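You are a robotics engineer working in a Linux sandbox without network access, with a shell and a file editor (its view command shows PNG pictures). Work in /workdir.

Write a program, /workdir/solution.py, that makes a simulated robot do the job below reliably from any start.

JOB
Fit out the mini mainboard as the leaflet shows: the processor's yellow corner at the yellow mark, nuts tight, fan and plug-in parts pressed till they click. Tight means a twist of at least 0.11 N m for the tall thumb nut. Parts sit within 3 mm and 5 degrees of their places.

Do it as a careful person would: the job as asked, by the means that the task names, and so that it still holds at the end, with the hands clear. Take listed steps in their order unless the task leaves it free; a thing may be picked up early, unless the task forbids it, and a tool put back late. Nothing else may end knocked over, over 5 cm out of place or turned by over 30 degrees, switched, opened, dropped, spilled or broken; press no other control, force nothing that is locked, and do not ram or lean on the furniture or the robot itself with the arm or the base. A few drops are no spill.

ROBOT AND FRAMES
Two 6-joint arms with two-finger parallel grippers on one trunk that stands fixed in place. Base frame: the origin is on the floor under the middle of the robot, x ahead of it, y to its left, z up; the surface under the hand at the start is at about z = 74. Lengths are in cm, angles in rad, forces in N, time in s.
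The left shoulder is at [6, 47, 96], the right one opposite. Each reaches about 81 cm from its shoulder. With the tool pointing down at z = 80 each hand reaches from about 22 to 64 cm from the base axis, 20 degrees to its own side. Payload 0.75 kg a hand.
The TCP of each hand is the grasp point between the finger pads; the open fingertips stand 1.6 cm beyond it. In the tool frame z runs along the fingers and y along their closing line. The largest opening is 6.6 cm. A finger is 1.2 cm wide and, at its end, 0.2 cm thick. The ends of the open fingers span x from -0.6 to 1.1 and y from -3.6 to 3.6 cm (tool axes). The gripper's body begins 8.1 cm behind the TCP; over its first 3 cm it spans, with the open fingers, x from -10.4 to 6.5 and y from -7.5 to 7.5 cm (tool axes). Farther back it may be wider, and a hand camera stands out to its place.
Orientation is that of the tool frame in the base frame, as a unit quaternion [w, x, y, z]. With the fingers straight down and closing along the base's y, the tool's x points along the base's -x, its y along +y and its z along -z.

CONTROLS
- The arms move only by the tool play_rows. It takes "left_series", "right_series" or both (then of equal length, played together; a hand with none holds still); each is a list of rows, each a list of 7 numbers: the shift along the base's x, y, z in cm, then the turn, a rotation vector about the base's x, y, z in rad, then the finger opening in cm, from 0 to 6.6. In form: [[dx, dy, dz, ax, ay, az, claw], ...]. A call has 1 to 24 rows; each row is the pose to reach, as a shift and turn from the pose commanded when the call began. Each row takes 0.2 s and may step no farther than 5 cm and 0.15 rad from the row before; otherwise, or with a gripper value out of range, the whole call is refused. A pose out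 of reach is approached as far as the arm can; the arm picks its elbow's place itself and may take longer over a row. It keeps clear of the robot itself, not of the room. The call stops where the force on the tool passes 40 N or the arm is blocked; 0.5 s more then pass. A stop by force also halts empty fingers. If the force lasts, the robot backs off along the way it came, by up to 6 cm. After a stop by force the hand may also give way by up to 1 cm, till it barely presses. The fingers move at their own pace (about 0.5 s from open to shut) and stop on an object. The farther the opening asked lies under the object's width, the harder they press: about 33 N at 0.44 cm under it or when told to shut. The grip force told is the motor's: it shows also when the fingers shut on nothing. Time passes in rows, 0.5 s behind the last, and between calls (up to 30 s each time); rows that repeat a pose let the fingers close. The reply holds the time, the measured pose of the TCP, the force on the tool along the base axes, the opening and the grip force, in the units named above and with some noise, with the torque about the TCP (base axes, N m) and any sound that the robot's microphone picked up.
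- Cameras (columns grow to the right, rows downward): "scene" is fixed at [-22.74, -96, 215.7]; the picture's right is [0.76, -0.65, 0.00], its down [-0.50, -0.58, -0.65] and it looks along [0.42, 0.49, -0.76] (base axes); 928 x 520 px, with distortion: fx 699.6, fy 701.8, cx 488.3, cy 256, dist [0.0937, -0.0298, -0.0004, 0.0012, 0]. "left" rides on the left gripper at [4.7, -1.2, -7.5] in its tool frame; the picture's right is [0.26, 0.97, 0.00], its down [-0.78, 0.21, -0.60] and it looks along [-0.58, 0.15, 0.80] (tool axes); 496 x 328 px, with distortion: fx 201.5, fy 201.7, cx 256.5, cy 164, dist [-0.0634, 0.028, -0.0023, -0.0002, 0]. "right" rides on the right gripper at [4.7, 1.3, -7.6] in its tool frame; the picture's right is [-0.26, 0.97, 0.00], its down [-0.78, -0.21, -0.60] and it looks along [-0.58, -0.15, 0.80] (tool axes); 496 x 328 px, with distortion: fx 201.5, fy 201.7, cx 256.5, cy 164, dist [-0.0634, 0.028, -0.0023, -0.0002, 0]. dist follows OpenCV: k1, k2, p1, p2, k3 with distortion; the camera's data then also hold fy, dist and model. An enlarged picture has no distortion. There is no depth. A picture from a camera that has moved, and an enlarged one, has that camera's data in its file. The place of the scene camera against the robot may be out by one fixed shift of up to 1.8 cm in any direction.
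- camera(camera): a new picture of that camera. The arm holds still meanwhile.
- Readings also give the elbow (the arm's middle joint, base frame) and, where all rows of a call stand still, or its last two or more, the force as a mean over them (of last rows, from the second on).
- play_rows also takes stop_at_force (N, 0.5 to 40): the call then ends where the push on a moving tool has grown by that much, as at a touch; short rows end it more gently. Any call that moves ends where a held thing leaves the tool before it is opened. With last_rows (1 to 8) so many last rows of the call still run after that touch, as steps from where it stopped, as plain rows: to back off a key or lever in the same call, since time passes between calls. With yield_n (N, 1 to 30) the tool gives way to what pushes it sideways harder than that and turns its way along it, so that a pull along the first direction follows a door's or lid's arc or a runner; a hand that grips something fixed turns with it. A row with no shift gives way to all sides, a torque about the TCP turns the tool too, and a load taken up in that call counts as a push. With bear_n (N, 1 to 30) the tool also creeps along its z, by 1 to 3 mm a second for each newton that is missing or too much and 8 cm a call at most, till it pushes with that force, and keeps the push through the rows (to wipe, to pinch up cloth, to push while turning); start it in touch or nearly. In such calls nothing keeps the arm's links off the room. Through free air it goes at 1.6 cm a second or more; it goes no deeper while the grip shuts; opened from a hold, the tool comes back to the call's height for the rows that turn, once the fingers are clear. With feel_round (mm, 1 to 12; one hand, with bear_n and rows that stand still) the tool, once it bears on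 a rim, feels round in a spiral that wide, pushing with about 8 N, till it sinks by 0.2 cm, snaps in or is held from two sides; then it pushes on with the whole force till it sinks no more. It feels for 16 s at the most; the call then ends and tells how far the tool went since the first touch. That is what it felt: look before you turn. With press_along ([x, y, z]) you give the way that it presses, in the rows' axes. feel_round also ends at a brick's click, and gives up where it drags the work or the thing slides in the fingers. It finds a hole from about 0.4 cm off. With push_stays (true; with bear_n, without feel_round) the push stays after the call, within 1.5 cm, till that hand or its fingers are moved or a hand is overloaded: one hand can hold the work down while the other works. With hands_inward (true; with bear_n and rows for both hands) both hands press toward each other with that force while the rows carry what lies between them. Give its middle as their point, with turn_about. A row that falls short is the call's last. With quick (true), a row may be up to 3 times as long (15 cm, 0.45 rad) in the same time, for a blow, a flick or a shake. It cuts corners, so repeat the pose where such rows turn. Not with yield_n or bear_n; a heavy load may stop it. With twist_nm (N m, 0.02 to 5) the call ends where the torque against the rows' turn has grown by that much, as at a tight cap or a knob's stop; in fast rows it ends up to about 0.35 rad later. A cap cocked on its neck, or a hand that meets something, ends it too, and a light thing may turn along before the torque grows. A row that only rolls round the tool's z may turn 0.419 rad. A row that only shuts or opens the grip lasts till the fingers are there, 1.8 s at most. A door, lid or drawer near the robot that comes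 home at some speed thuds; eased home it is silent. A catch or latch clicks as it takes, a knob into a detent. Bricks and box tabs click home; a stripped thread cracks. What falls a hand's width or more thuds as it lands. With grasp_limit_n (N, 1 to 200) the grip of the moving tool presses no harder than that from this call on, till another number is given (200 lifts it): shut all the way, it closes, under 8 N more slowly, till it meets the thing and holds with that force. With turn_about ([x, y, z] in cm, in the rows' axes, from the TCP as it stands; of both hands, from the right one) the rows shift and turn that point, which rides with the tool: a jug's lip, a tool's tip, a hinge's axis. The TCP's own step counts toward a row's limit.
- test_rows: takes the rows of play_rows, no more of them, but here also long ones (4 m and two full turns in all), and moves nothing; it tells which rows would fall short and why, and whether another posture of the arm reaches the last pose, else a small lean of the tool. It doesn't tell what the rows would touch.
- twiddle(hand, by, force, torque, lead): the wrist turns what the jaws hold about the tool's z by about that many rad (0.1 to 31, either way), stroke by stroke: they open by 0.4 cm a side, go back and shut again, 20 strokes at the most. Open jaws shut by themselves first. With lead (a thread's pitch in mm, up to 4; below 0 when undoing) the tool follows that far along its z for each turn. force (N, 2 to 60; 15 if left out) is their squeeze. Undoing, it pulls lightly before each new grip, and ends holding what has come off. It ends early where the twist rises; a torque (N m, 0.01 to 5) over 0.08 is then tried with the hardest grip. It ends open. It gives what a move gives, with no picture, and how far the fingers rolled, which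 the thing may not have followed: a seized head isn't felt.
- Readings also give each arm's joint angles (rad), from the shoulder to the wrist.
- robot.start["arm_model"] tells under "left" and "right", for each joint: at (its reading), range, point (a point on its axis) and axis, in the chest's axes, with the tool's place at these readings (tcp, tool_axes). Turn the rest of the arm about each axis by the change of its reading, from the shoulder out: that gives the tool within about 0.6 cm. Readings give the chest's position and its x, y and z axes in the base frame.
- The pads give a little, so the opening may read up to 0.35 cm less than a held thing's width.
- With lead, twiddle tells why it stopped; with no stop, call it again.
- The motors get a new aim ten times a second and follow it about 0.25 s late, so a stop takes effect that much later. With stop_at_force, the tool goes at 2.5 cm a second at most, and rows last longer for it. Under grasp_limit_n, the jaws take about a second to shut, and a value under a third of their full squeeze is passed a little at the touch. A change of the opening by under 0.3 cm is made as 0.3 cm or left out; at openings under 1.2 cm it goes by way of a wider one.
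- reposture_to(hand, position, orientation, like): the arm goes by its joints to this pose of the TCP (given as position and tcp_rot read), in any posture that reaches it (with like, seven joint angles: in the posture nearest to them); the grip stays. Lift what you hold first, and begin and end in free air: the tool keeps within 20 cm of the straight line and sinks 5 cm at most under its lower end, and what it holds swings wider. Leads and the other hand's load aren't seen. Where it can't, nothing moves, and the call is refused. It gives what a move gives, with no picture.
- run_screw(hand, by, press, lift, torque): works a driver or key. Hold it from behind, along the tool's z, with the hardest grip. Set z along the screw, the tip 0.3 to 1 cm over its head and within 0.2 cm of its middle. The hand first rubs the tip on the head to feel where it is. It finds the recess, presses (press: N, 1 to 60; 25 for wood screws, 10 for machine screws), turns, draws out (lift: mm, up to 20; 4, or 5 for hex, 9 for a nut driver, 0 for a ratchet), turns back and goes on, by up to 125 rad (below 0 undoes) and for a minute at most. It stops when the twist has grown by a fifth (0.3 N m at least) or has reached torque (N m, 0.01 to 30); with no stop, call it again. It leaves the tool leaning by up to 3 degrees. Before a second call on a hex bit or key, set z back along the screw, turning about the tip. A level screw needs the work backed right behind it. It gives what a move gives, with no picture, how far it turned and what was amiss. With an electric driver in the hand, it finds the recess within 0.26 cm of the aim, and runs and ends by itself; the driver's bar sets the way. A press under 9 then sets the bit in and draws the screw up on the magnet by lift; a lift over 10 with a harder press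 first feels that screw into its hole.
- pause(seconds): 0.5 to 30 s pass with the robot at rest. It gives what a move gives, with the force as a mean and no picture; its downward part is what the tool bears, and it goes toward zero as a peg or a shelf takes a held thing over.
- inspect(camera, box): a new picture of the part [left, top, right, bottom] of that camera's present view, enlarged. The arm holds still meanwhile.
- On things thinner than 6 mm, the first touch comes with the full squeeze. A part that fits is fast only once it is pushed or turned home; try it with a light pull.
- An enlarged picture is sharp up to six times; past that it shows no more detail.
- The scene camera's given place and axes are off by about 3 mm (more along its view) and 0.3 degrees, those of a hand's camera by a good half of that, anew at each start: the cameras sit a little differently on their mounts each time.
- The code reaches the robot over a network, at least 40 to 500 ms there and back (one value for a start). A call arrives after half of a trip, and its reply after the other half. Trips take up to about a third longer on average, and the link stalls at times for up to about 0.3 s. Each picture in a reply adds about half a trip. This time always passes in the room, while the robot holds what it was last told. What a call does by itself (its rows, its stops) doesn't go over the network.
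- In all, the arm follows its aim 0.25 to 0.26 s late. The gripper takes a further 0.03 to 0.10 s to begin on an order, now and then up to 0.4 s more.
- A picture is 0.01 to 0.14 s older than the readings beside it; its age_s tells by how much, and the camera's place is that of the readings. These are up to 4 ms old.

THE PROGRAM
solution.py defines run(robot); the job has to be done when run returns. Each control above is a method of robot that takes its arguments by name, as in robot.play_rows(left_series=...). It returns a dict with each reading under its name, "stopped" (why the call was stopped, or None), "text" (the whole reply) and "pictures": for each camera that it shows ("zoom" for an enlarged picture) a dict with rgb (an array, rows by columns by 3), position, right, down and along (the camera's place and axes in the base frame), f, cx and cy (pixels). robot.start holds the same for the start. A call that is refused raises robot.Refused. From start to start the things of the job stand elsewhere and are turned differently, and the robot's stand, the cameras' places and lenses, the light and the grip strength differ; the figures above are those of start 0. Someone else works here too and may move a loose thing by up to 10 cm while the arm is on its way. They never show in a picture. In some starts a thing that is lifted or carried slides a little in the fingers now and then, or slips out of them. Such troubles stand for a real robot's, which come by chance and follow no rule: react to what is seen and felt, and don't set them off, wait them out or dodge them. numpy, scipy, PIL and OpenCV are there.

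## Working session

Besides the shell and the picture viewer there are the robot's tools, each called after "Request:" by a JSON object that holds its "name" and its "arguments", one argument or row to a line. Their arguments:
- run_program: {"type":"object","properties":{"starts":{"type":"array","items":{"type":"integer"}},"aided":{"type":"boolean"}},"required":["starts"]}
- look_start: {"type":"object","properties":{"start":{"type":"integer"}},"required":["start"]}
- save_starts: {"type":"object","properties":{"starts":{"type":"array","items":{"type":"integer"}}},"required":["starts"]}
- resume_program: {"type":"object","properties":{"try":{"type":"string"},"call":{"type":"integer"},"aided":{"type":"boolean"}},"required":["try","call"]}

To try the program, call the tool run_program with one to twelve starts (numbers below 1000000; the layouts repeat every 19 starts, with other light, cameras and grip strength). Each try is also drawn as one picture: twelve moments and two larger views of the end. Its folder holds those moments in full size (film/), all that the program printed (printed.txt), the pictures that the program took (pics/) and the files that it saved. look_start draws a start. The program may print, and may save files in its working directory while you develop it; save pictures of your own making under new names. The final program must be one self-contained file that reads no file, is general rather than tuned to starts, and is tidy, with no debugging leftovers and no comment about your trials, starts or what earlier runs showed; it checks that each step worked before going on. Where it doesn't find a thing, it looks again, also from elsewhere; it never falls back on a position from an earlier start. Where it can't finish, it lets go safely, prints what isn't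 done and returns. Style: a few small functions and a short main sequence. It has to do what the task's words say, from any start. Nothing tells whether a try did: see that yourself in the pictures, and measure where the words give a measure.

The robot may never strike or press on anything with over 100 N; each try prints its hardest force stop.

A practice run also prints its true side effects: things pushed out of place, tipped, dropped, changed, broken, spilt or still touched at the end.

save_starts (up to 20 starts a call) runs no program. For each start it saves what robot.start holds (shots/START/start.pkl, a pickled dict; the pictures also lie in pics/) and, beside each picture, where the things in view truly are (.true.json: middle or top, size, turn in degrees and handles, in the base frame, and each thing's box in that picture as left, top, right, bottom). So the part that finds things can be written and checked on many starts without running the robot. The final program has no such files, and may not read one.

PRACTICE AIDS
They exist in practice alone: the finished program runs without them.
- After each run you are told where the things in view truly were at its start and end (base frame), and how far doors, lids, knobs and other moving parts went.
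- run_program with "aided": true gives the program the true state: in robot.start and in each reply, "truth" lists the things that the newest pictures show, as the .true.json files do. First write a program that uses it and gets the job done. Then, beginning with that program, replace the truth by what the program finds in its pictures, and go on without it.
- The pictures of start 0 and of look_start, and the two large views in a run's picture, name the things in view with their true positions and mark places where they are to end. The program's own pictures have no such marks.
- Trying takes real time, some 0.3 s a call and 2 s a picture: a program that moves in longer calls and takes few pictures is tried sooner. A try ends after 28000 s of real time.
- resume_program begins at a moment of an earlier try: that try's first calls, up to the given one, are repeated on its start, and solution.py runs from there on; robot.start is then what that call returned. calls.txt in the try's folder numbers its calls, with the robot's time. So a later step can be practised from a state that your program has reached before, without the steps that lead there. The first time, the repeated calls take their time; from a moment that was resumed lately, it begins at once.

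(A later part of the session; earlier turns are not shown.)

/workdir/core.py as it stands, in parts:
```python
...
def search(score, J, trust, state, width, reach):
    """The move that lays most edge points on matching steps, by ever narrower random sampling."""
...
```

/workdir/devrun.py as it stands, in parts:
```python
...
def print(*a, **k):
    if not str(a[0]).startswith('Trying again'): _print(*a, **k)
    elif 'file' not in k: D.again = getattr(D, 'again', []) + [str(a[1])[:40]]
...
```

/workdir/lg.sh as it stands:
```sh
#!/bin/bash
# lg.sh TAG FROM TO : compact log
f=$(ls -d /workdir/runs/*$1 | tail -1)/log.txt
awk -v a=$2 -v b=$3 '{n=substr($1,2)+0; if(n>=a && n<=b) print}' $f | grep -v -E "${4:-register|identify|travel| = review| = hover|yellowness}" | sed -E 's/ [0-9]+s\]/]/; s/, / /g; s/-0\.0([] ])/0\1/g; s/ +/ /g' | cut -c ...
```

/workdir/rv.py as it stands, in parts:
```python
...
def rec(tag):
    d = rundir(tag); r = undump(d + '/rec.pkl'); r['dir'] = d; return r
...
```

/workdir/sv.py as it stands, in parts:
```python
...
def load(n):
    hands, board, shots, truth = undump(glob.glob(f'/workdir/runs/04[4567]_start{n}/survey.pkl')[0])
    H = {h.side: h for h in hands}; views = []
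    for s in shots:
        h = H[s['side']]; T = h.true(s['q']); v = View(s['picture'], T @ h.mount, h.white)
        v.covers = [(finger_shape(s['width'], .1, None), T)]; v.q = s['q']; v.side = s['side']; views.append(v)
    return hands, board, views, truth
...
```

View /workdir/tmp/a.png

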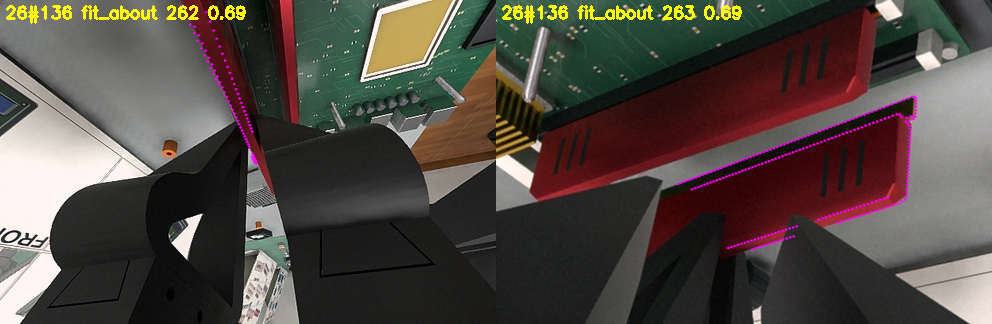

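```bash
cd /workdir; grep -h -i "out of reach" runs/05[567]_start*/log.txt | sed -E 's/^\[[0-9]+ [0-9]+s\] +//' | cut -c1-260 | head -12; grep -c -i "out of reach" runs/05[57]_start*/log.txt | grep -v ":0" | tr '\n' ' '; cat > t48.py <<'EOF'
exec(open('/workdir/rv.py').read().split("if __name__")[0])
r=rec('057_start26')
for l in r['log']:
    if l[0] in (219,220,221,222): print(l[0], l[2]['right_series'], l[3]['right_joint angles'], l[3]['right_position'])
    if l[0]==221: print([x for x in l[3]['text'].split('\n') if 'reach' in x])
import pickle
s=pickle.load(open('shots/0/start.pkl','rb')); print([j['range'] for j in s['arm_model']['right']['joints']] if 'joints' in s['arm_model']['right'] else s['arm_model']['right'])
EOF
python3 t48.py
```

```text
** right hand out of reach, approached as far as the arm can: row 2 (row 2: joint 2 at its end (1 is at the shoulder); short by 0.9 cm and 0.017 rad) | heard: snap
runs/057_start26/log.txt:1 219 [[-0.16674, -0.18542, -0.64763, -0.00995, 0.00579, 0.0009, 0.0], [-0.33348, -0.37084, -1.29527, -0.0199, 0.01159, 0.0018, 0.0], [-0.33348, -0.37084, -1.29527, -0.0199, 0.01159, 0.0018, 0.0]] [0.986, 1.203, 0.0, 0.424, 0.063, 1.384, 2.578] [39.55, 5.98, 79.81]
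220 [[-0.13744, -0.185, -0.61548, -0.01017, 0.00599, 0.00017, 0.0], [-0.27489, -0.37, -1.23095, -0.02033, 0.01199, 0.00033, 0.0], [-0.27489, -0.37, -1.23095, -0.02033, 0.01199, 0.00033, 0.0]] [0.986, 1.192, 0.0, 0.447, 0.063, 1.368, 2.578] [39.52, 5.97, 79.78]
221 [[-0.13611, -0.23769, -0.90047, -0.01244, 0.00773, -0.00011, 0.0], [-0.27222, -0.47539, -1.80093, -0.02487, 0.01545, -0.00022, 0.0], [-0.27222, -0.47539, -1.80093, -0.02487, 0.01545, -0.00022, 0.0]] [0.988, 1.192, 0.0, 0.459, 0.059, 1.36, 2.578] [39.51, 5.86, 79.41]
['right hand out of reach, approached as far as the arm can: row 2 (row 2: joint 2 at its end (1 is at the shoulder); short by 0.9 cm and 0.017 rad)']
222 [[0.47758, 0.64387, 2.2297, 0.03793, -0.02513, -0.00108, 0.0], [0.95517, 1.28774, 4.45939, 0.07586, -0.05026, -0.00216, 0.0], [0.95517, 1.28774, 4.45939, 0.07586, -0.05026, -0.00216, 0.0]] [0.988, 1.169, 0.0, 0.503, 0.058, 1.332, 2.578] [39.49, 5.82, 79.43]
{'at': [0.73147, 0.22113, 0.0, 1.42908, 0.0007, 1.51163, 0.72658], 'range': [[-3.05433, 3.05433], [-1.81514, 1.22173], [0.0, 0.0], [0.03491, 3.10669], [-3.05433, 3.05433], [-1.8326, 2.19911], [-3.05433, 3.05433]], 'point': [[6.0, -47.0, -4.81], [6.0, -47.0, 0.0], [6.0, -47.0, 0.0], [15.22, -38.73, 27.96], [30.06, -25.41, 26.38], [37.47, -18.75, 25.58], [37.31, -18.88, 15.11]], 'axis': [[0.0, 0.0, 1.0], [-0.668, 0.7442, 0.0], [0.0, 0.0, 0.0], [-0.668, 0.7442, 0.0], [0.7418, 0.6659, -0.0793], [-0.6679, 0.7442, 0.0008], [-0.0155, -0.0129, -0.9998]], 'slides': [False, False, False, False, False, False, False], 'tcp': [37.17, -19.01, 5.61], 'tool_axes': [[-0.9999, -0.004, 0.0148], [-0.0042, 0.9999, -0.0128], [-0.0147, -0.0129, -0.9998]]}
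```

```bash
cd /workdir; cat > t48.py <<'EOF'
exec(open('/workdir/rv.py').read().split("if __name__")[0])
import re
for d in sorted(sum([glob.glob(f'runs/{a}_start*') for a in sys.argv[1:]],[])):
    r=rec(d.split('/')[1]); o=[(l[0],re.search(r'row \d+: ([^;]*);',l[3]['text'])) for l in r['log'] if 'out of reach' in l[3].get('text','')]
    if o: print(d[5:],len(o),[(n,m and m[1][:16]) for n,m in o[:6]])
EOF
python3 t48.py 055 057; export RUN=057;  ./lg.sh 057_start20 359 440 "register|travel| = review| = hover|fit#|line_up|settle" | cut -c1-150 | head -50
```

```text
057_start26 4 [(221, 'joint 2 at its e'), (350, 'the arm is stret'), (363, 'the arm is stret'), (365, 'the arm is stret')]
057_start59 1 [(267, 'joint 2 at its e')]
[359] misplacement () <48.14 7.61 75.55 y0 t0> <48.16 7.60 75.51 y0 t0> -> (0.035 0.045)
[359] = inspect -0.044
[359] = plug -0.044
[359] ====== fit_part memory cpu 125 07:14:15
[359] fetch memory
[359] hover memory
[362] grip left 3.68 -> 3.69 0.1
[362] review left memory
[365] grip left 2.38 -> 2.39 0.1
[368] straddle left <35.03 -10.27 78.31 y169 t31> 1.174
[379] grip left 0 -> 0.57 32.8
[380] = fetch left
[380] put left False -> (True <50.48 7.53 75.50 y0 t0>)
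[380] plug left memory <7.30 0.80 1.50 y0 t0>
[390] fingertips left -> [-0.003 -0.435 2.101]
[392] peck left <50.23 8.13 75.91 y0 t3> 0.070 <-0.00 -6.65 -0.00 y0 t0> -> [0.281 -0.07 0.445]
[392] tuck left <50.24 7.69 75.55 y0 t0> 0.070 -> False
[397] fingertips left -> [-0.017 -0.453 2.111]
[400] peck left <50.27 8.13 75.91 y0 t3> 0.085 <-0.00 -6.65 -0.00 y0 t0> -> [0.16 -0.012 0.171]
[402] push [0.015 -4.0 -6.002] moved [-0.03 -0.08 -0.06] [7.54 0.87 2.02] slant 2.9 read [3.2 0.3 6.1] HEARD
[403] push [0 0 -7.0] moved [-0.01 0.0 0.0] [7.53 0.87 2.02] slant 2.8 read [3.6 -3.4 6.9] HEARD
[403] tuck left <50.27 7.69 75.55 y0 t0> 0.085 -> True
[407] misplacement () <50.29 7.70 75.61 y0 t0> <50.41 7.69 76.18 y-0 t2> -> (0.163 0.789)
[408] push [0 0 -12.0] moved [0.07 -0.02 -0.05] [7.5 0.8 2.02] slant 2.2 read [1.2 -1.3 11.1] 
[409] push [0 0 -17.0] moved [-0.02 0.01 -0.04] [7.47 0.81 1.98] slant 2.3 read [-0.4 0.6 16.5] 
[410] push [0 0 -21.0] moved [-0.02 0.0 -0.05] [7.47 0.82 1.93] slant 2.3 read [2.7 -3.9 17.6] 
[411] push [0 0 -25.0] moved [-0.06 -0.01 -0.23] [7.42 0.83 1.7] slant 2.6 read [2.9 -4.7 21.7] 
[411] press left (12 17 21 25) <50.40 7.67 79.80 y89 t29> -> False
[412] push [0 0 -5.0] moved [0.01 -0.02 -0.05] [7.43 0.8 1.65] slant 2.5 read [-2.1 -0.7 3.4] 
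[412] fingertips left -> [-0.021 -0.425 2.038]
[417] fingertips left -> [-0.032 -0.478 1.807]
[427] peck left <50.28 8.12 75.93 y0 t3> 0.050 <-0.00 -6.65 -0.00 y0 t0> -> [0.04 -0.121 0.383]
[427] tuck left <50.28 7.68 75.56 y0 t0> 0.050 -> False
[432] fingertips left -> [-0.026 -0.477 1.76]
[440] peck left <50.24 8.10 75.96 y0 t3> 0.148 <-0.00 -6.65 -0.00 y0 t0> -> [-0.096 -0.063 0.311]
[440] tuck left <50.24 7.67 75.59 y0 t0> 0.148 -> False
```

```bash
cd /workdir; cp -r src src_057; wc src/*; cat src/4_hand.py
```

```text
  135   633  4343 src/1_geometry.py
  203  1440 10677 src/2_vision.py
   93  1022  6080 src/3_shapes.py
  161  1075  8378 src/4_hand.py
  222  1613 12400 src/5_find.py
  118   683  5334 src/6_calibrate.py
   89   555  4251 src/7_world.py
  194  1548 11581 src/8_plan.py
  207  1332 10267 src/9_moves.py
  250  1687 12235 src/9b_seat.py
   93   434  3736 src/9c_main.py
 1765 12022 89282 total
SHOULDERS = {'left': np.array([6, 47, 96.]), 'right': np.array([6, -47, 96.])}
UPPER_ARM, FOREARM, WRIST = np.array([5.955, 0, 30]), 30, 19.98
STIFFNESS = np.array([200, 200, 235, 45, 105, 25])  # N m / rad
OPEN, FULL_SQUEEZE, LIGHT_SQUEEZE = 6.6, 200, 13


def forward(side, q):
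    """Tool poses for one or many sets of six joint angles."""
    R = spin(Z, q[..., 0]) @ spin(Y, q[..., 1])
    elbow = SHOULDERS[side] + R @ UPPER_ARM
    R = R @ spin(Y, q[..., 2] - np.pi / 2)
    T = np.zeros(q.shape[:-1] + (4, 4)) + np.eye(4)
    T[..., :3, :3] = R @ spin(X, q[..., 3]) @ spin(Y, q[..., 4]) @ spin(X, q[..., 5]) @ spin(Y, np.pi / 2)
    T[..., :3, 3] = elbow + FOREARM * R[..., 0] + WRIST * T[..., :3, 2]
    return T


def inverse(side, T):
    """Joint angles for one or many tool poses."""
    x, y, z = (T[..., :3, 3] - WRIST * T[..., :3, 2] - SHOULDERS[side]).T
    out, upper, crook = np.hypot(x, y), np.linalg.norm(UPPER_ARM), np.arctan2(UPPER_ARM[0], UPPER_ARM[2])
    bend = np.arccos(np.clip((out ** 2 + z ** 2 - upper ** 2 - FOREARM ** 2) / (2 * upper * FOREARM), -1, 1))
    swing = np.arctan2(y, x)
    lift = np.arctan2(out, z) - np.arctan2(FOREARM * np.sin(bend), upper + FOREARM * np.cos(bend)) - crook
    M = spin(Y, np.pi / 2 - lift - bend - crook) @ spin(Z, -swing) @ T[..., :3, :3] @ spin(Y, -np.pi / 2)
    return np.stack([swing, lift, bend + crook, np.arctan2(M[..., 1, 0], -M[..., 2, 0]),
                     np.arccos(np.clip(M[..., 0, 0], -1, 1)), np.arctan2(M[..., 0, 1], M[..., 0, 2])], -1)


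def lag(q, way):
    """How far the soft joints rest behind their command, after moving in the given directions."""
    load, lean = np.sin(q[1] + .196), np.cos(q[1] + q[2] + q[4] - np.pi / 2)
    return (way * np.array([5, 6.3 + 10.4 * load, 8, 3, 1.7, 5]) - (0, 7.1 + 19.6 * load, 10, 0, 6 * lean, 0)) / 1000


def upright(at, yaw=0., lean=0.):
    """A tool pose that points down and leans towards the direction `yaw`."""
    return pose(at, spin(Z, yaw) @ spin(Y, np.pi - lean))


def camera_pose(picture):
    axes = np.array([picture['right'], picture['down'], picture['along']]).T
    return pose(picture['position'], Rotation.from_matrix(axes).as_matrix())


class Hand:
    """One arm with its gripper and camera. Poses are true ones; `offsets` leads from the motors' readings to them."""

    def __init__(self, robot, side):
        self.robot, self.side, self.sign = robot, side, np.sign(SHOULDERS[side][1])
        self.offsets, self.trim, self.white = np.zeros(6), np.zeros(6), np.full(3, 150.)
        self.opening, self.held, self.heard = OPEN, None, False
        self.note(robot.start)
        self.lens = robot.start['pictures'][side]
        self.given_mount = self.mount = inv(self.read) @ camera_pose(self.lens)
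        self.aim, self.wanted = self.read, self.q
        self.home = upright([27, 38 * self.sign, 102], 0, .2)

    def note(self, reply):
        w, x, y, z = reply[self.side + '_tcp_rot']
        self.read = pose(reply[self.side + '_position'], Rotation.from_quat([x, y, z, w]).as_matrix())
        self.q, self.width, self.reply = inverse(self.side, self.read), reply[self.side + '_width'], reply
        self.heard |= any('heard' in line and ('snap' in line or 'click' in line) for line in reply['text'].split('\n'))

    def true(self, q):
        return forward(self.side, q + self.offsets)

    def joints(self, T):
        return inverse(self.side, T) - self.offsets

    def bearing(self, point):
        return np.arctan2(*(point - SHOULDERS[self.side])[1::-1])

    @property
    def pose(self):
        return self.true(self.q)

    def send(self, aims, quick=False, **options):
        """Commands the poses one after the other, with rows between them where they lie too far apart."""
        steps = []
        for old, new in zip([self.aim, *aims], aims):
            d = offset(old, new)
            n = int(max(np.linalg.norm(d[:3]) / 4.7, np.linalg.norm(d[3:]) / (.4 if quick else .145))) + 1
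            steps += [nudged(old, d * k / n) for k in range(1, n + 1)]
        for first in range(0, len(steps), 24):
            rows = [[*(T[:3, 3] - self.aim[:3, 3]), *Rotation.from_matrix(T[:3, :3] @ self.aim[:3, :3].T).as_rotvec(),
                     self.opening] for T in steps[first:first + 24]]
            self.note(self.robot.play_rows(**{self.side + '_series': np.round(rows, 5).tolist()}, quick=quick, **options))
            self.aim = steps[first:first + 24][-1]
            if self.reply['stopped']:
                self.aim, self.wanted = self.read, self.q
                raise Setback(f"the {self.side} arm was stopped: {self.reply['stopped']}")

    def play(self, path, quick=False):
        """Follows joint angles, one set a row, and makes up for the joints' lag."""
        behind, self.wanted = [self.q, self.q, *path], path[-1]
        self.send([forward(self.side, q + self.trim + lag(q, np.clip((q - old) / .003, -1, 1)))
                   for q, old in zip(path, behind)], quick)

    def go(self, T, step=2.):
        """Moves the tool along a straight line."""
        start = self.true(self.wanted)
        d = offset(start, T)
        n = int(max(np.linalg.norm(d[:3]) / step, np.linalg.norm(d[3:]) / .09)) + 1
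        self.play([self.joints(nudged(start, d * k / n)) for k in range(1, n + 1)])

    def settle(self, T, tolerance):
        """Comes down on a pose, again if need be, till the sticking joints rest there. Gives the remaining miss."""
        for again in range(5):
            if again:
                self.trim = np.clip(self.trim + .5 * (self.wanted - self.q), -.025, .025)
                self.go(shifted(T, .8 * Z))
            self.go(T, .5)
            miss = self.pose[:3, 3] - T[:3, 3]
            if np.abs(miss).max() < tolerance:
                break
        return miss

    def push(self, force, T=None):
        """Commands the joints just so far past their rest, or past a pose near by, that the tool presses with this force."""
        q = self.q if T is None else self.joints(T)
        levers = (self.true(self.q + np.eye(6) * 1e-5) - self.pose)[:, :3, 3] * 1e3
        aim = forward(self.side, q + lag(q, np.clip((q - self.q) / .01, -1, 1)) + levers @ force / STIFFNESS)
        self.send([nudged(self.aim, offset(self.aim, aim) / 2), aim, aim])
        self.wanted = self.q

    def swing(self, T):
        """Lets the robot move the arm by its joints; afterwards the commanded pose is known exactly."""
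        q = self.joints(T)
        aim = forward(self.side, q + lag(q, np.sign(q - self.q)))
        x, y, z, w = Rotation.from_matrix(aim[:3, :3]).as_quat()
        like = np.insert(q * ((-1, 1, 1, -1, 1, -1) if self.side == 'left' else 1), 2, 0)
        self.note(self.robot.reposture_to(hand=self.side, position=aim[:3, 3].tolist(), orientation=[w, x, y, z],
                                          like=like.tolist()))
        self.aim, self.wanted = aim, q

    def grip(self, opening, squeeze=FULL_SQUEEZE):
        if min(opening, OPEN) != self.opening:
            self.opening = float(min(opening, OPEN))
            self.send([self.aim] * 3, grasp_limit_n=squeeze)

    def look(self, points):
        """A view from the hand's camera, enlarged to frame the given points."""
        size = np.array(self.lens['rgb'].shape[1::-1])
        p = apply(inv(self.pose @ self.mount), points)
        p = np.clip(p[:, :2] / np.maximum(p[:, 2:], .1), -1.3, 1.3)
        square = (p ** 2).sum(1, keepdims=True)
        p = p * (1 + self.lens['dist'][0] * square + self.lens['dist'][1] * square ** 2)
        p = p * self.lens['f'] + (self.lens['cx'], self.lens['cy'])
        span = np.clip((np.ptp(p, axis=0) / size).max() * 1.1, 1 / 6, 1)
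        return self.snap(np.clip((p.min(0) + p.max(0)) / 2 / size - span / 2, 0, 1 - span), span)

    def snap(self, corner=(0, 0), span=1.):
        """A view of a part of the camera's field, given in fractions of it."""
        size = np.array(self.lens['rgb'].shape[1::-1])
        frame = [int(v) for v in (*size * corner, *size * np.add(corner, span))]
        picture = self.robot.inspect(camera=self.side, box=frame)['pictures']['zoom']
        self.q = inverse(self.side, camera_pose(picture) @ inv(self.given_mount))
        view = View(picture, self.pose @ self.mount, self.white)
        view.covers = [(finger_shape(self.width, .08, None), self.pose)]
        return view
```

```bash
cd /workdir; cat src/9b_seat.py; cat src/9c_main.py
```

```text
def close_views(world, hand, solids, seat):
    """Close views of a part, held or on its seat, from both hands. They are set by the board, in the working hand's frame."""
    watcher, wide = world.other(hand), follow_board(world, hand)
    frame = corners(hidden(solids, .4), world.board @ seat)
    if hand.held:
        frame = np.vstack([frame, corners(hidden(solids, .3), hand.pose @ hand.held.T)])
    own, side = sight(world, hand, hand, frame), sight(world, watcher, hand, apply(world.watched @ inv(world.board), frame))
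    board, share = register(world, hand, [sight(world, hand, hand, corners(BOARD[:1], world.board)), own], world.board, .12)
    world.board = board if share > .45 else world.board
    side.T = world.board @ inv(register(world, watcher, [wide, side], world.watched, .12)[0]) @ side.T
    for view in (own, side) if hand.held else ():
        view.covers.pop()
    return [own, side]


def misplacement(solids, seat, T):
    """How far a part's foot stands aside of its seat, and how far above or below their places its corners are at most."""
    points = corners(solids)
    d = apply(inv(seat) @ T, points) - points
    return np.linalg.norm(d[points[:, 2] < .01, :2], axis=1).max(), np.abs(d[:, 2]).max()


def inspect(world, hand, step, height):
    """Measures how high a part stands over its seat. One that is off its seat counts as loose again."""
    views, seat = close_views(world, hand, step.solids, step.T), world.board @ step.T
    T, share = fit(step.solids, shifted(seat, Z * height), np.array([.1, .1, .15, .03, .03, .02]), views,
                   [(BENCH[0], world.board), *world.scene(step)], 5)
    aside, lift = misplacement(step.solids, seat, T)
    wrong_way = step.kind == 'processor' and yellowness(views, T) < .1
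    amiss = share < .3 or aside > .25 or lift > PARTS[step.kind].rest + .09 or wrong_way
    if (share > .5 and aside > .45 and step.kind != 'nut') if step.fast else amiss:
        world.mounted.remove(step)
        step.fast = False
        world.loose.append(Thing(step.kind, T))
        raise Setback(f"the {step.kind} doesn't sit on its seat")
    return (inv(seat) @ T)[2, 3]


def outward(hand, T):
    return spin(Z, hand.bearing(T[:3, 3] - WRIST * T[:3, 2])) @ X


def peck(hand, goal, part, short, toe=np.eye(4)):
    """Lines the held part's toe up over its goal, by the joints that swing it sideways, and dips it with the others.

    It comes down `short` of the goal, since the soft arm slides outward on what it meets. Gives the miss."""
    T, still = goal @ inv(hand.held.T), [0, 3, 5]
    goal, held, out = goal @ toe, hand.held.T @ toe, outward(hand, T)
    across, reach = np.cross(Z, out), min(np.abs(corners(hand.held.solids)[:, :2]).max(), 3) * (part.fold < 24)
    start, end = (hand.joints(shifted(T, Z * (part.rim + up) - out * (short + up / 4.5))) for up in (.45, 0))
    start[still] = end[still]
    above, bias = hand.true(start), np.zeros(2)
    if np.abs(hand.settle(above, .15)).max() > .5:
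        raise Setback(f"the {hand.held.kind} didn't get to its place over the seat")
    for again in range(8):
        end[still] = hand.q[still]
        landing = hand.true(end) @ held
        miss = np.array([across @ (landing - goal)[:3, 3], offset(goal, landing)[5]])
        if np.hypot(*miss * (1, reach)) < .035:
            break
        bias -= .4 * miss * bool(again)
        aim = goal @ pose(turn=Z * bias[1]) @ inv(goal) @ shifted(above, across * bias[0])
        hand.play([hand.joints(shifted(aim, (across + Z) * back)) for back in (.6, .6, .48, .36, .24, .12, 0)])
    start[still] = end[still] = hand.q[still]
    hand.play(list(np.linspace(start, end + (end - start) * (part.rim - part.inside + .2) / .45, 5)[1:]))
    return (hand.pose @ held - goal)[:3, 3]


def press(hand, forces, T):
    """Pushes straight down on the spot of pose T, harder and harder, till something clicks or gives way. Tells if it clicked."""
    hand.heard, height = False, hand.pose[2, 3]
    for force in forces:
        if not hand.heard and hand.pose[2, 3] > height - .7:
            hand.push(-Z * force, shifted(T, Z * (hand.pose - T)[2, 3]))
    return hand.heard


def fingertips(hand):
    """Where the fingertips lie on the held part."""
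    return apply(inv(hand.held.T) @ FINGERS, Z * TIP)


def tuck(hand, goal, short):
    """Sets one end of a memory module into the slot, slides it up to the slot's end and lowers the rest. Tells if it seems in."""
    along, part = fingertips(hand)[1], PARTS['memory']
    way = np.sign(along if abs(along) > .5 else goal[:3, 1] @ outward(hand, goal @ inv(hand.held.T)))
    toe, slant = pose(Y * way * 6.65), pose(turn=-X * way * .055)
    if peck(hand, goal @ toe @ pose(-Y * way * .45) @ slant @ inv(toe), part, short, toe)[2] > part.inside:
        return False
    hand.go(goal @ toe @ pose((0, way * .15, .1)) @ slant @ inv(hand.held.T @ toe), .12)
    hand.push(4 * way * goal[:3, 1] - 6 * Z)
    hand.push(-7 * Z)
    return True


def held_off(world, hand, seat):
    """Looks how far the held part is aside of its seat and above it."""
    seen = fit_held(world, hand, close_views(world, hand, hand.held.solids, seat))
    return misplacement(hand.held.solids, world.board @ seat, hand.pose @ hand.held.T) if seen else (np.inf, np.inf)


def sunk_in(world, hand, seat, part):
    """Takes a part that seems to have entered farther in, and tells whether it truly is in."""
    if part.free:
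        hand.wanted = hand.q
        hand.go(shifted(world.board @ seat @ inv(hand.held.T), Z * part.free), .3)
        miss = (hand.pose @ hand.held.T - world.board @ seat)[:3, 3]
        return miss[2] < (part.free + part.inside) / 2 and np.hypot(*miss[:2]) < .5
    hand.push(-Z * (10 if part.clicks else 5))
    hand.push(-Z * 3)
    aside, lift = held_off(world, hand, seat)
    return aside < .16 and lift < part.inside + .03


def line_up(world, hand, seat, height, carried):
    """Holds the part over its seat and measures how it lies in the fingers, once more if that has changed much."""
    for _ in range(3):
        before = hand.held.T
        hand.go(shifted(world.board @ seat @ inv(before), Z * height), 1)
        seen = fit_held(world, hand, close_views(world, hand, hand.held.solids, seat), carried)
        if seen and np.linalg.norm((hand.held.T - before)[:3, 3]) < .5:
            return
        carried = True
    raise Setback(f"it isn't clear how the {hand.held.kind} lies in the fingers")


def tries_at(world, hand, step, seat, count, looks):
    """Brings the held part over its seat. Gives goals and shortfalls for pecks, spread ever wider, with a new look at times."""
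    rim = PARTS[step.kind].rim
    approach(world, hand, shifted(world.board @ seat @ inv(hand.held.T), Z * (rim + 6)))
    for attempt in range(count):
        if attempt % looks == 0:
            line_up(world, hand, seat, rim + 1.1, attempt == 0)
        else:
            follow_board(world, hand)
        spread = CHANCE.normal(size=3) * np.minimum(attempt * np.array([.01, .01, .02]), .05)
        yield shifted(world.board @ seat, spread * (1, 1, 0)), .07 + spread[2]
    raise Setback(f"the {step.kind} didn't go in")


def insert(world, hand, step, seat):
    """Feels the held part into its seat and lets it go there."""
    part = PARTS[step.kind]
    for goal, short in tries_at(world, hand, step, seat, 12, 3):
        hand.heard = False
        if peck(hand, goal, part, short)[2] < part.inside + .05 * (not part.free) and sunk_in(world, hand, seat, part):
            let_go(hand)
            world.mounted.append(step)
            step.fast = hand.heard
            return inspect(world, hand, step, part.rest / 2)


def stands(world, hand, seat):
    """Eases the grip on a memory module and tells whether it stands in its slot by itself. If not, it is gripped again."""
    thing = hand.held
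    for opening in (0, 1.05):
        T = hand.pose @ thing.T
        hand.grip(opening)
        thing.T = inv(hand.pose) @ T
        aside, _ = held_off(world, hand, seat)
        miss = offset(world.board @ seat, hand.pose @ thing.T)
        if aside > .2 or miss[2] > .48 or abs(miss[4]) > .05:
            hand.grip(0)
            return False
    return True


def plug(world, hand, step, seat):
    """Presses a memory module into its slot till it clicks. One that is held too badly for that is left in it, to be taken anew."""
    for goal, short in tries_at(world, hand, step, seat, 8, 1):
        if not tuck(hand, goal, short) or held_off(world, hand, seat)[0] > .3:
            continue
        if press(hand, (12, 17, 21, 25), hand.pose):
            let_go(hand, 4)
            world.mounted.append(step)
            return inspect(world, hand, step, 0)
        hand.push(-5 * Z)
        _, along, depth = fingertips(hand)
        if (abs(along) > 1.5 or depth < 1.1) and stands(world, hand, seat):
            return world.loose.append(let_go(hand, 0))


def click_in(world, step):
    """Presses on a part with the fingertips till it clicks."""
    hand, tool = best_press(world, step)
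    aside = CHANCE.normal(size=3) * np.ptp(corners(step.solids), axis=0) * (.05, .05, 0) * bool(world.setbacks)
    approach(world, hand, shifted(world.board @ step.T @ tool, Z * 2.5))
    hand.grip(0)
    T = world.board @ step.T @ shifted(tool, aside)
    hand.settle(shifted(T, Z * (PARTS[step.kind].rest + .5)), .08)
    hand.heard = False
    hand.go(T, .25)
    clicked = hand.heard or press(hand, (10, 17, 22, 26, 30, 33), T)
    step.fast |= clicked
    hand.push(0 * Z)
    hand.go(shifted(T, Z * 3.5))
    hand.grip(4)
    if inspect(world, hand, step, 0) > (.2 if clicked else .1 if step.fast else .05):
        raise Setback(f"the {step.kind} didn't click")


def stroke(hand, poses, squeeze):
    """Grips the nut, turns it through the poses, lets go and turns back. Gives the twist at the end of the turn."""
    path, slack = list(hand.joints(poses)), .2 if squeeze == FULL_SQUEEZE else .3
    if np.linalg.norm(hand.pose[:3, 3] - poses[0, :3, 3]) > slack and np.abs(hand.settle(poses[0], slack * .65)).max() > .35:
        raise Setback("the fingers didn't get to the nut")
    hand.grip(0, squeeze)
    if hand.width < 1.6:
        raise Setback("the nut wasn't gripped")
    hand.play([*path[1:-1:2], path[-1]], quick=True)
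    twist = abs(hand.reply[hand.side + '_torque'][2])
    hand.grip(NUT_OPENING)
    hand.play([*path[-2:0:-2], path[0]], quick=True)
    return twist


def screw(world, hand, step, tools, height, turn, squeeze):
    """Turns a nut by so many rad, stroke by stroke. Gives the last twist and the nut's height as it is seen afterwards."""
    tools = tools[:17] if squeeze == FULL_SQUEEZE else tools
    sweep = (len(tools) - 1) * 2 * np.pi / 48
    hand.settle(shifted(world.board @ step.T @ tools[0], Z * (height + 1.4)), .15)
    for count in range(int(np.ceil(turn / sweep))):
        if count % (1 if squeeze == FULL_SQUEEZE else 4) == 0 < count:
            follow_board(world, hand)
        height = max(height - sweep * PITCH / 2 / np.pi, 0)
        twist = stroke(hand, shifted(world.board @ step.T @ tools, Z * height), squeeze)
        step.fast = True
    hand.go(shifted(world.board @ step.T @ tools[0], Z * 3))
    return twist, max(inspect(world, hand, step, height), 0)


def tighten(world, step):
    """Runs a nut down with a light grip, which can't drag the board. Then turns it with the hardest one till the fingers slide."""
    hand, tools = best_stroke(world, step)
    approach(world, hand, shifted(world.board @ step.T @ tools[0], Z * 3))
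    hand.grip(NUT_OPENING)
    height, squeeze, spare = max(inspect(world, hand, step, .3), 0), LIGHT_SQUEEZE, 0
    for _ in range(9):
        due, before = height / PITCH * 2 * np.pi, height
        if height < .07:
            squeeze = FULL_SQUEEZE
        turn = min(due + 4, 22)
        twist, height = screw(world, hand, step, tools, height, turn, squeeze)
        if squeeze == FULL_SQUEEZE:
            spare = max(spare + turn - due * (not spare), 0)
            if height < .12 and spare > (3 if twist > .125 else 11):
                return
        elif turn > due or before - height < .06:
            squeeze = FULL_SQUEEZE
    raise Setback("the nut didn't go down")
def steps(board):
    """The leaflet's steps: each part with its seat on the board. The studs farthest from the robot come first."""
    studs = sorted(STUDS, key=lambda stud: -apply(board, np.r_[stud, 0])[0])
    seats = [('processor', SOCKET, 1.5), ('heat sink', (2.6, -6.2), 1.5), ('drive', (-3.6, -6.2), 1.5),
             ('radio', (-7.2, 1.2), 1.6), *(('spacer', stud, 1.36) for stud in studs), ('cooler', SOCKET, 2.1),
             *(('nut', stud, 2.72) for stud in studs), ('fan', SOCKET, 4.89), *(('memory', (x, .8), 1.5) for x in SLOTS)]
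    return [Thing(kind, pose((*at, height))) for kind, at, height in seats]


def fit_part(world, step):
    """Brings a part to its seat, by way of stops on the bench if need be, and makes it fast."""
    for _ in range(5):
        if step in world.mounted:
            break
        hand = next((hand for hand in world.hands if hand.held), None)
        if world.thing_lost and not hand:
            survey(world)
        stale = bool(hand) and world.setbacks > 1
        hand = hand or fetch(world, step)
        at_seat, place = Route(world, step).put(hand, stale)
        if at_seat:
            seat = step.T @ min(turns(PARTS[step.kind].fold), key=lambda twin: angle(world.board @ step.T @ twin, place))
            (plug if step.kind == 'memory' else insert)(world, hand, step, seat)
        else:
            lay_down(world, hand, place)
    if step not in world.mounted:
        raise Setback(f"the {step.kind} didn't get to its seat")
    if step.kind == 'nut':
        tighten(world, step)
    elif PARTS[step.kind].clicks:
        click_in(world, step)


def withdraw(world):
    """Frees the fingers of all but a part that they carry. That is lifted, and an empty hand goes home."""
    for hand in world.hands:
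        hand.push(0 * Z)
        if hand.held and abs(hand.width - hand.held.width) > .3:
            hand.held, world.thing_lost = None, True
        if not hand.held:
            hand.grip(hand.width + PLAY)
    for hand in world.hands:
        if hand.held and not world.board_lost:
            hand.go(shifted(hand.pose, Z * 4), .8)
        else:
            park(world, hand)
            hand.swing(hand.home)


def persist(world, task, *arguments):
    """Tries a task again after each setback, from a clean state. Tells whether it got done."""
    for world.setbacks in range(8):
        try:
            if world.setbacks:
                withdraw(world)
            if world.board_lost:
                relocate(world)
            task(world, *arguments)
            return True
        except (Setback, world.hands[0].robot.Refused) as setback:
            print('Trying again, because', setback)
    return False


def relocate(world):
    """Finds the board anew with a free hand."""
    hand = next(hand for hand in world.hands if not hand.held)
    parts = [Solid(apply(T, s.corners), s.colour, s.sides) for solids, T in world.parts(np.eye(4)) for s in solids]
    world.board, world.board_lost = locate_board(hand, parts), False
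    hand.swing(hand.home)


def prepare(world):
    world.board = calibrate(world.hands)
    world.due = steps(world.board)


def finish(world):
    """Puts down whatever is still held, and takes the hands away."""
    for hand in world.hands:
        if hand.held:
            lay_down(world, hand, hand.held.origin)
        park(world, hand)


def run(robot):
    world = World(robot)
    if not persist(world, prepare):
        return print("Nothing is done: the board wasn't found.")
    while world.due and persist(world, fit_part, world.due[0]):
        world.due.pop(0)
    persist(world, finish)
    print('Not done: ' + ', '.join(step.kind for step in world.due) if world.due else 'The board is fitted out.')
```

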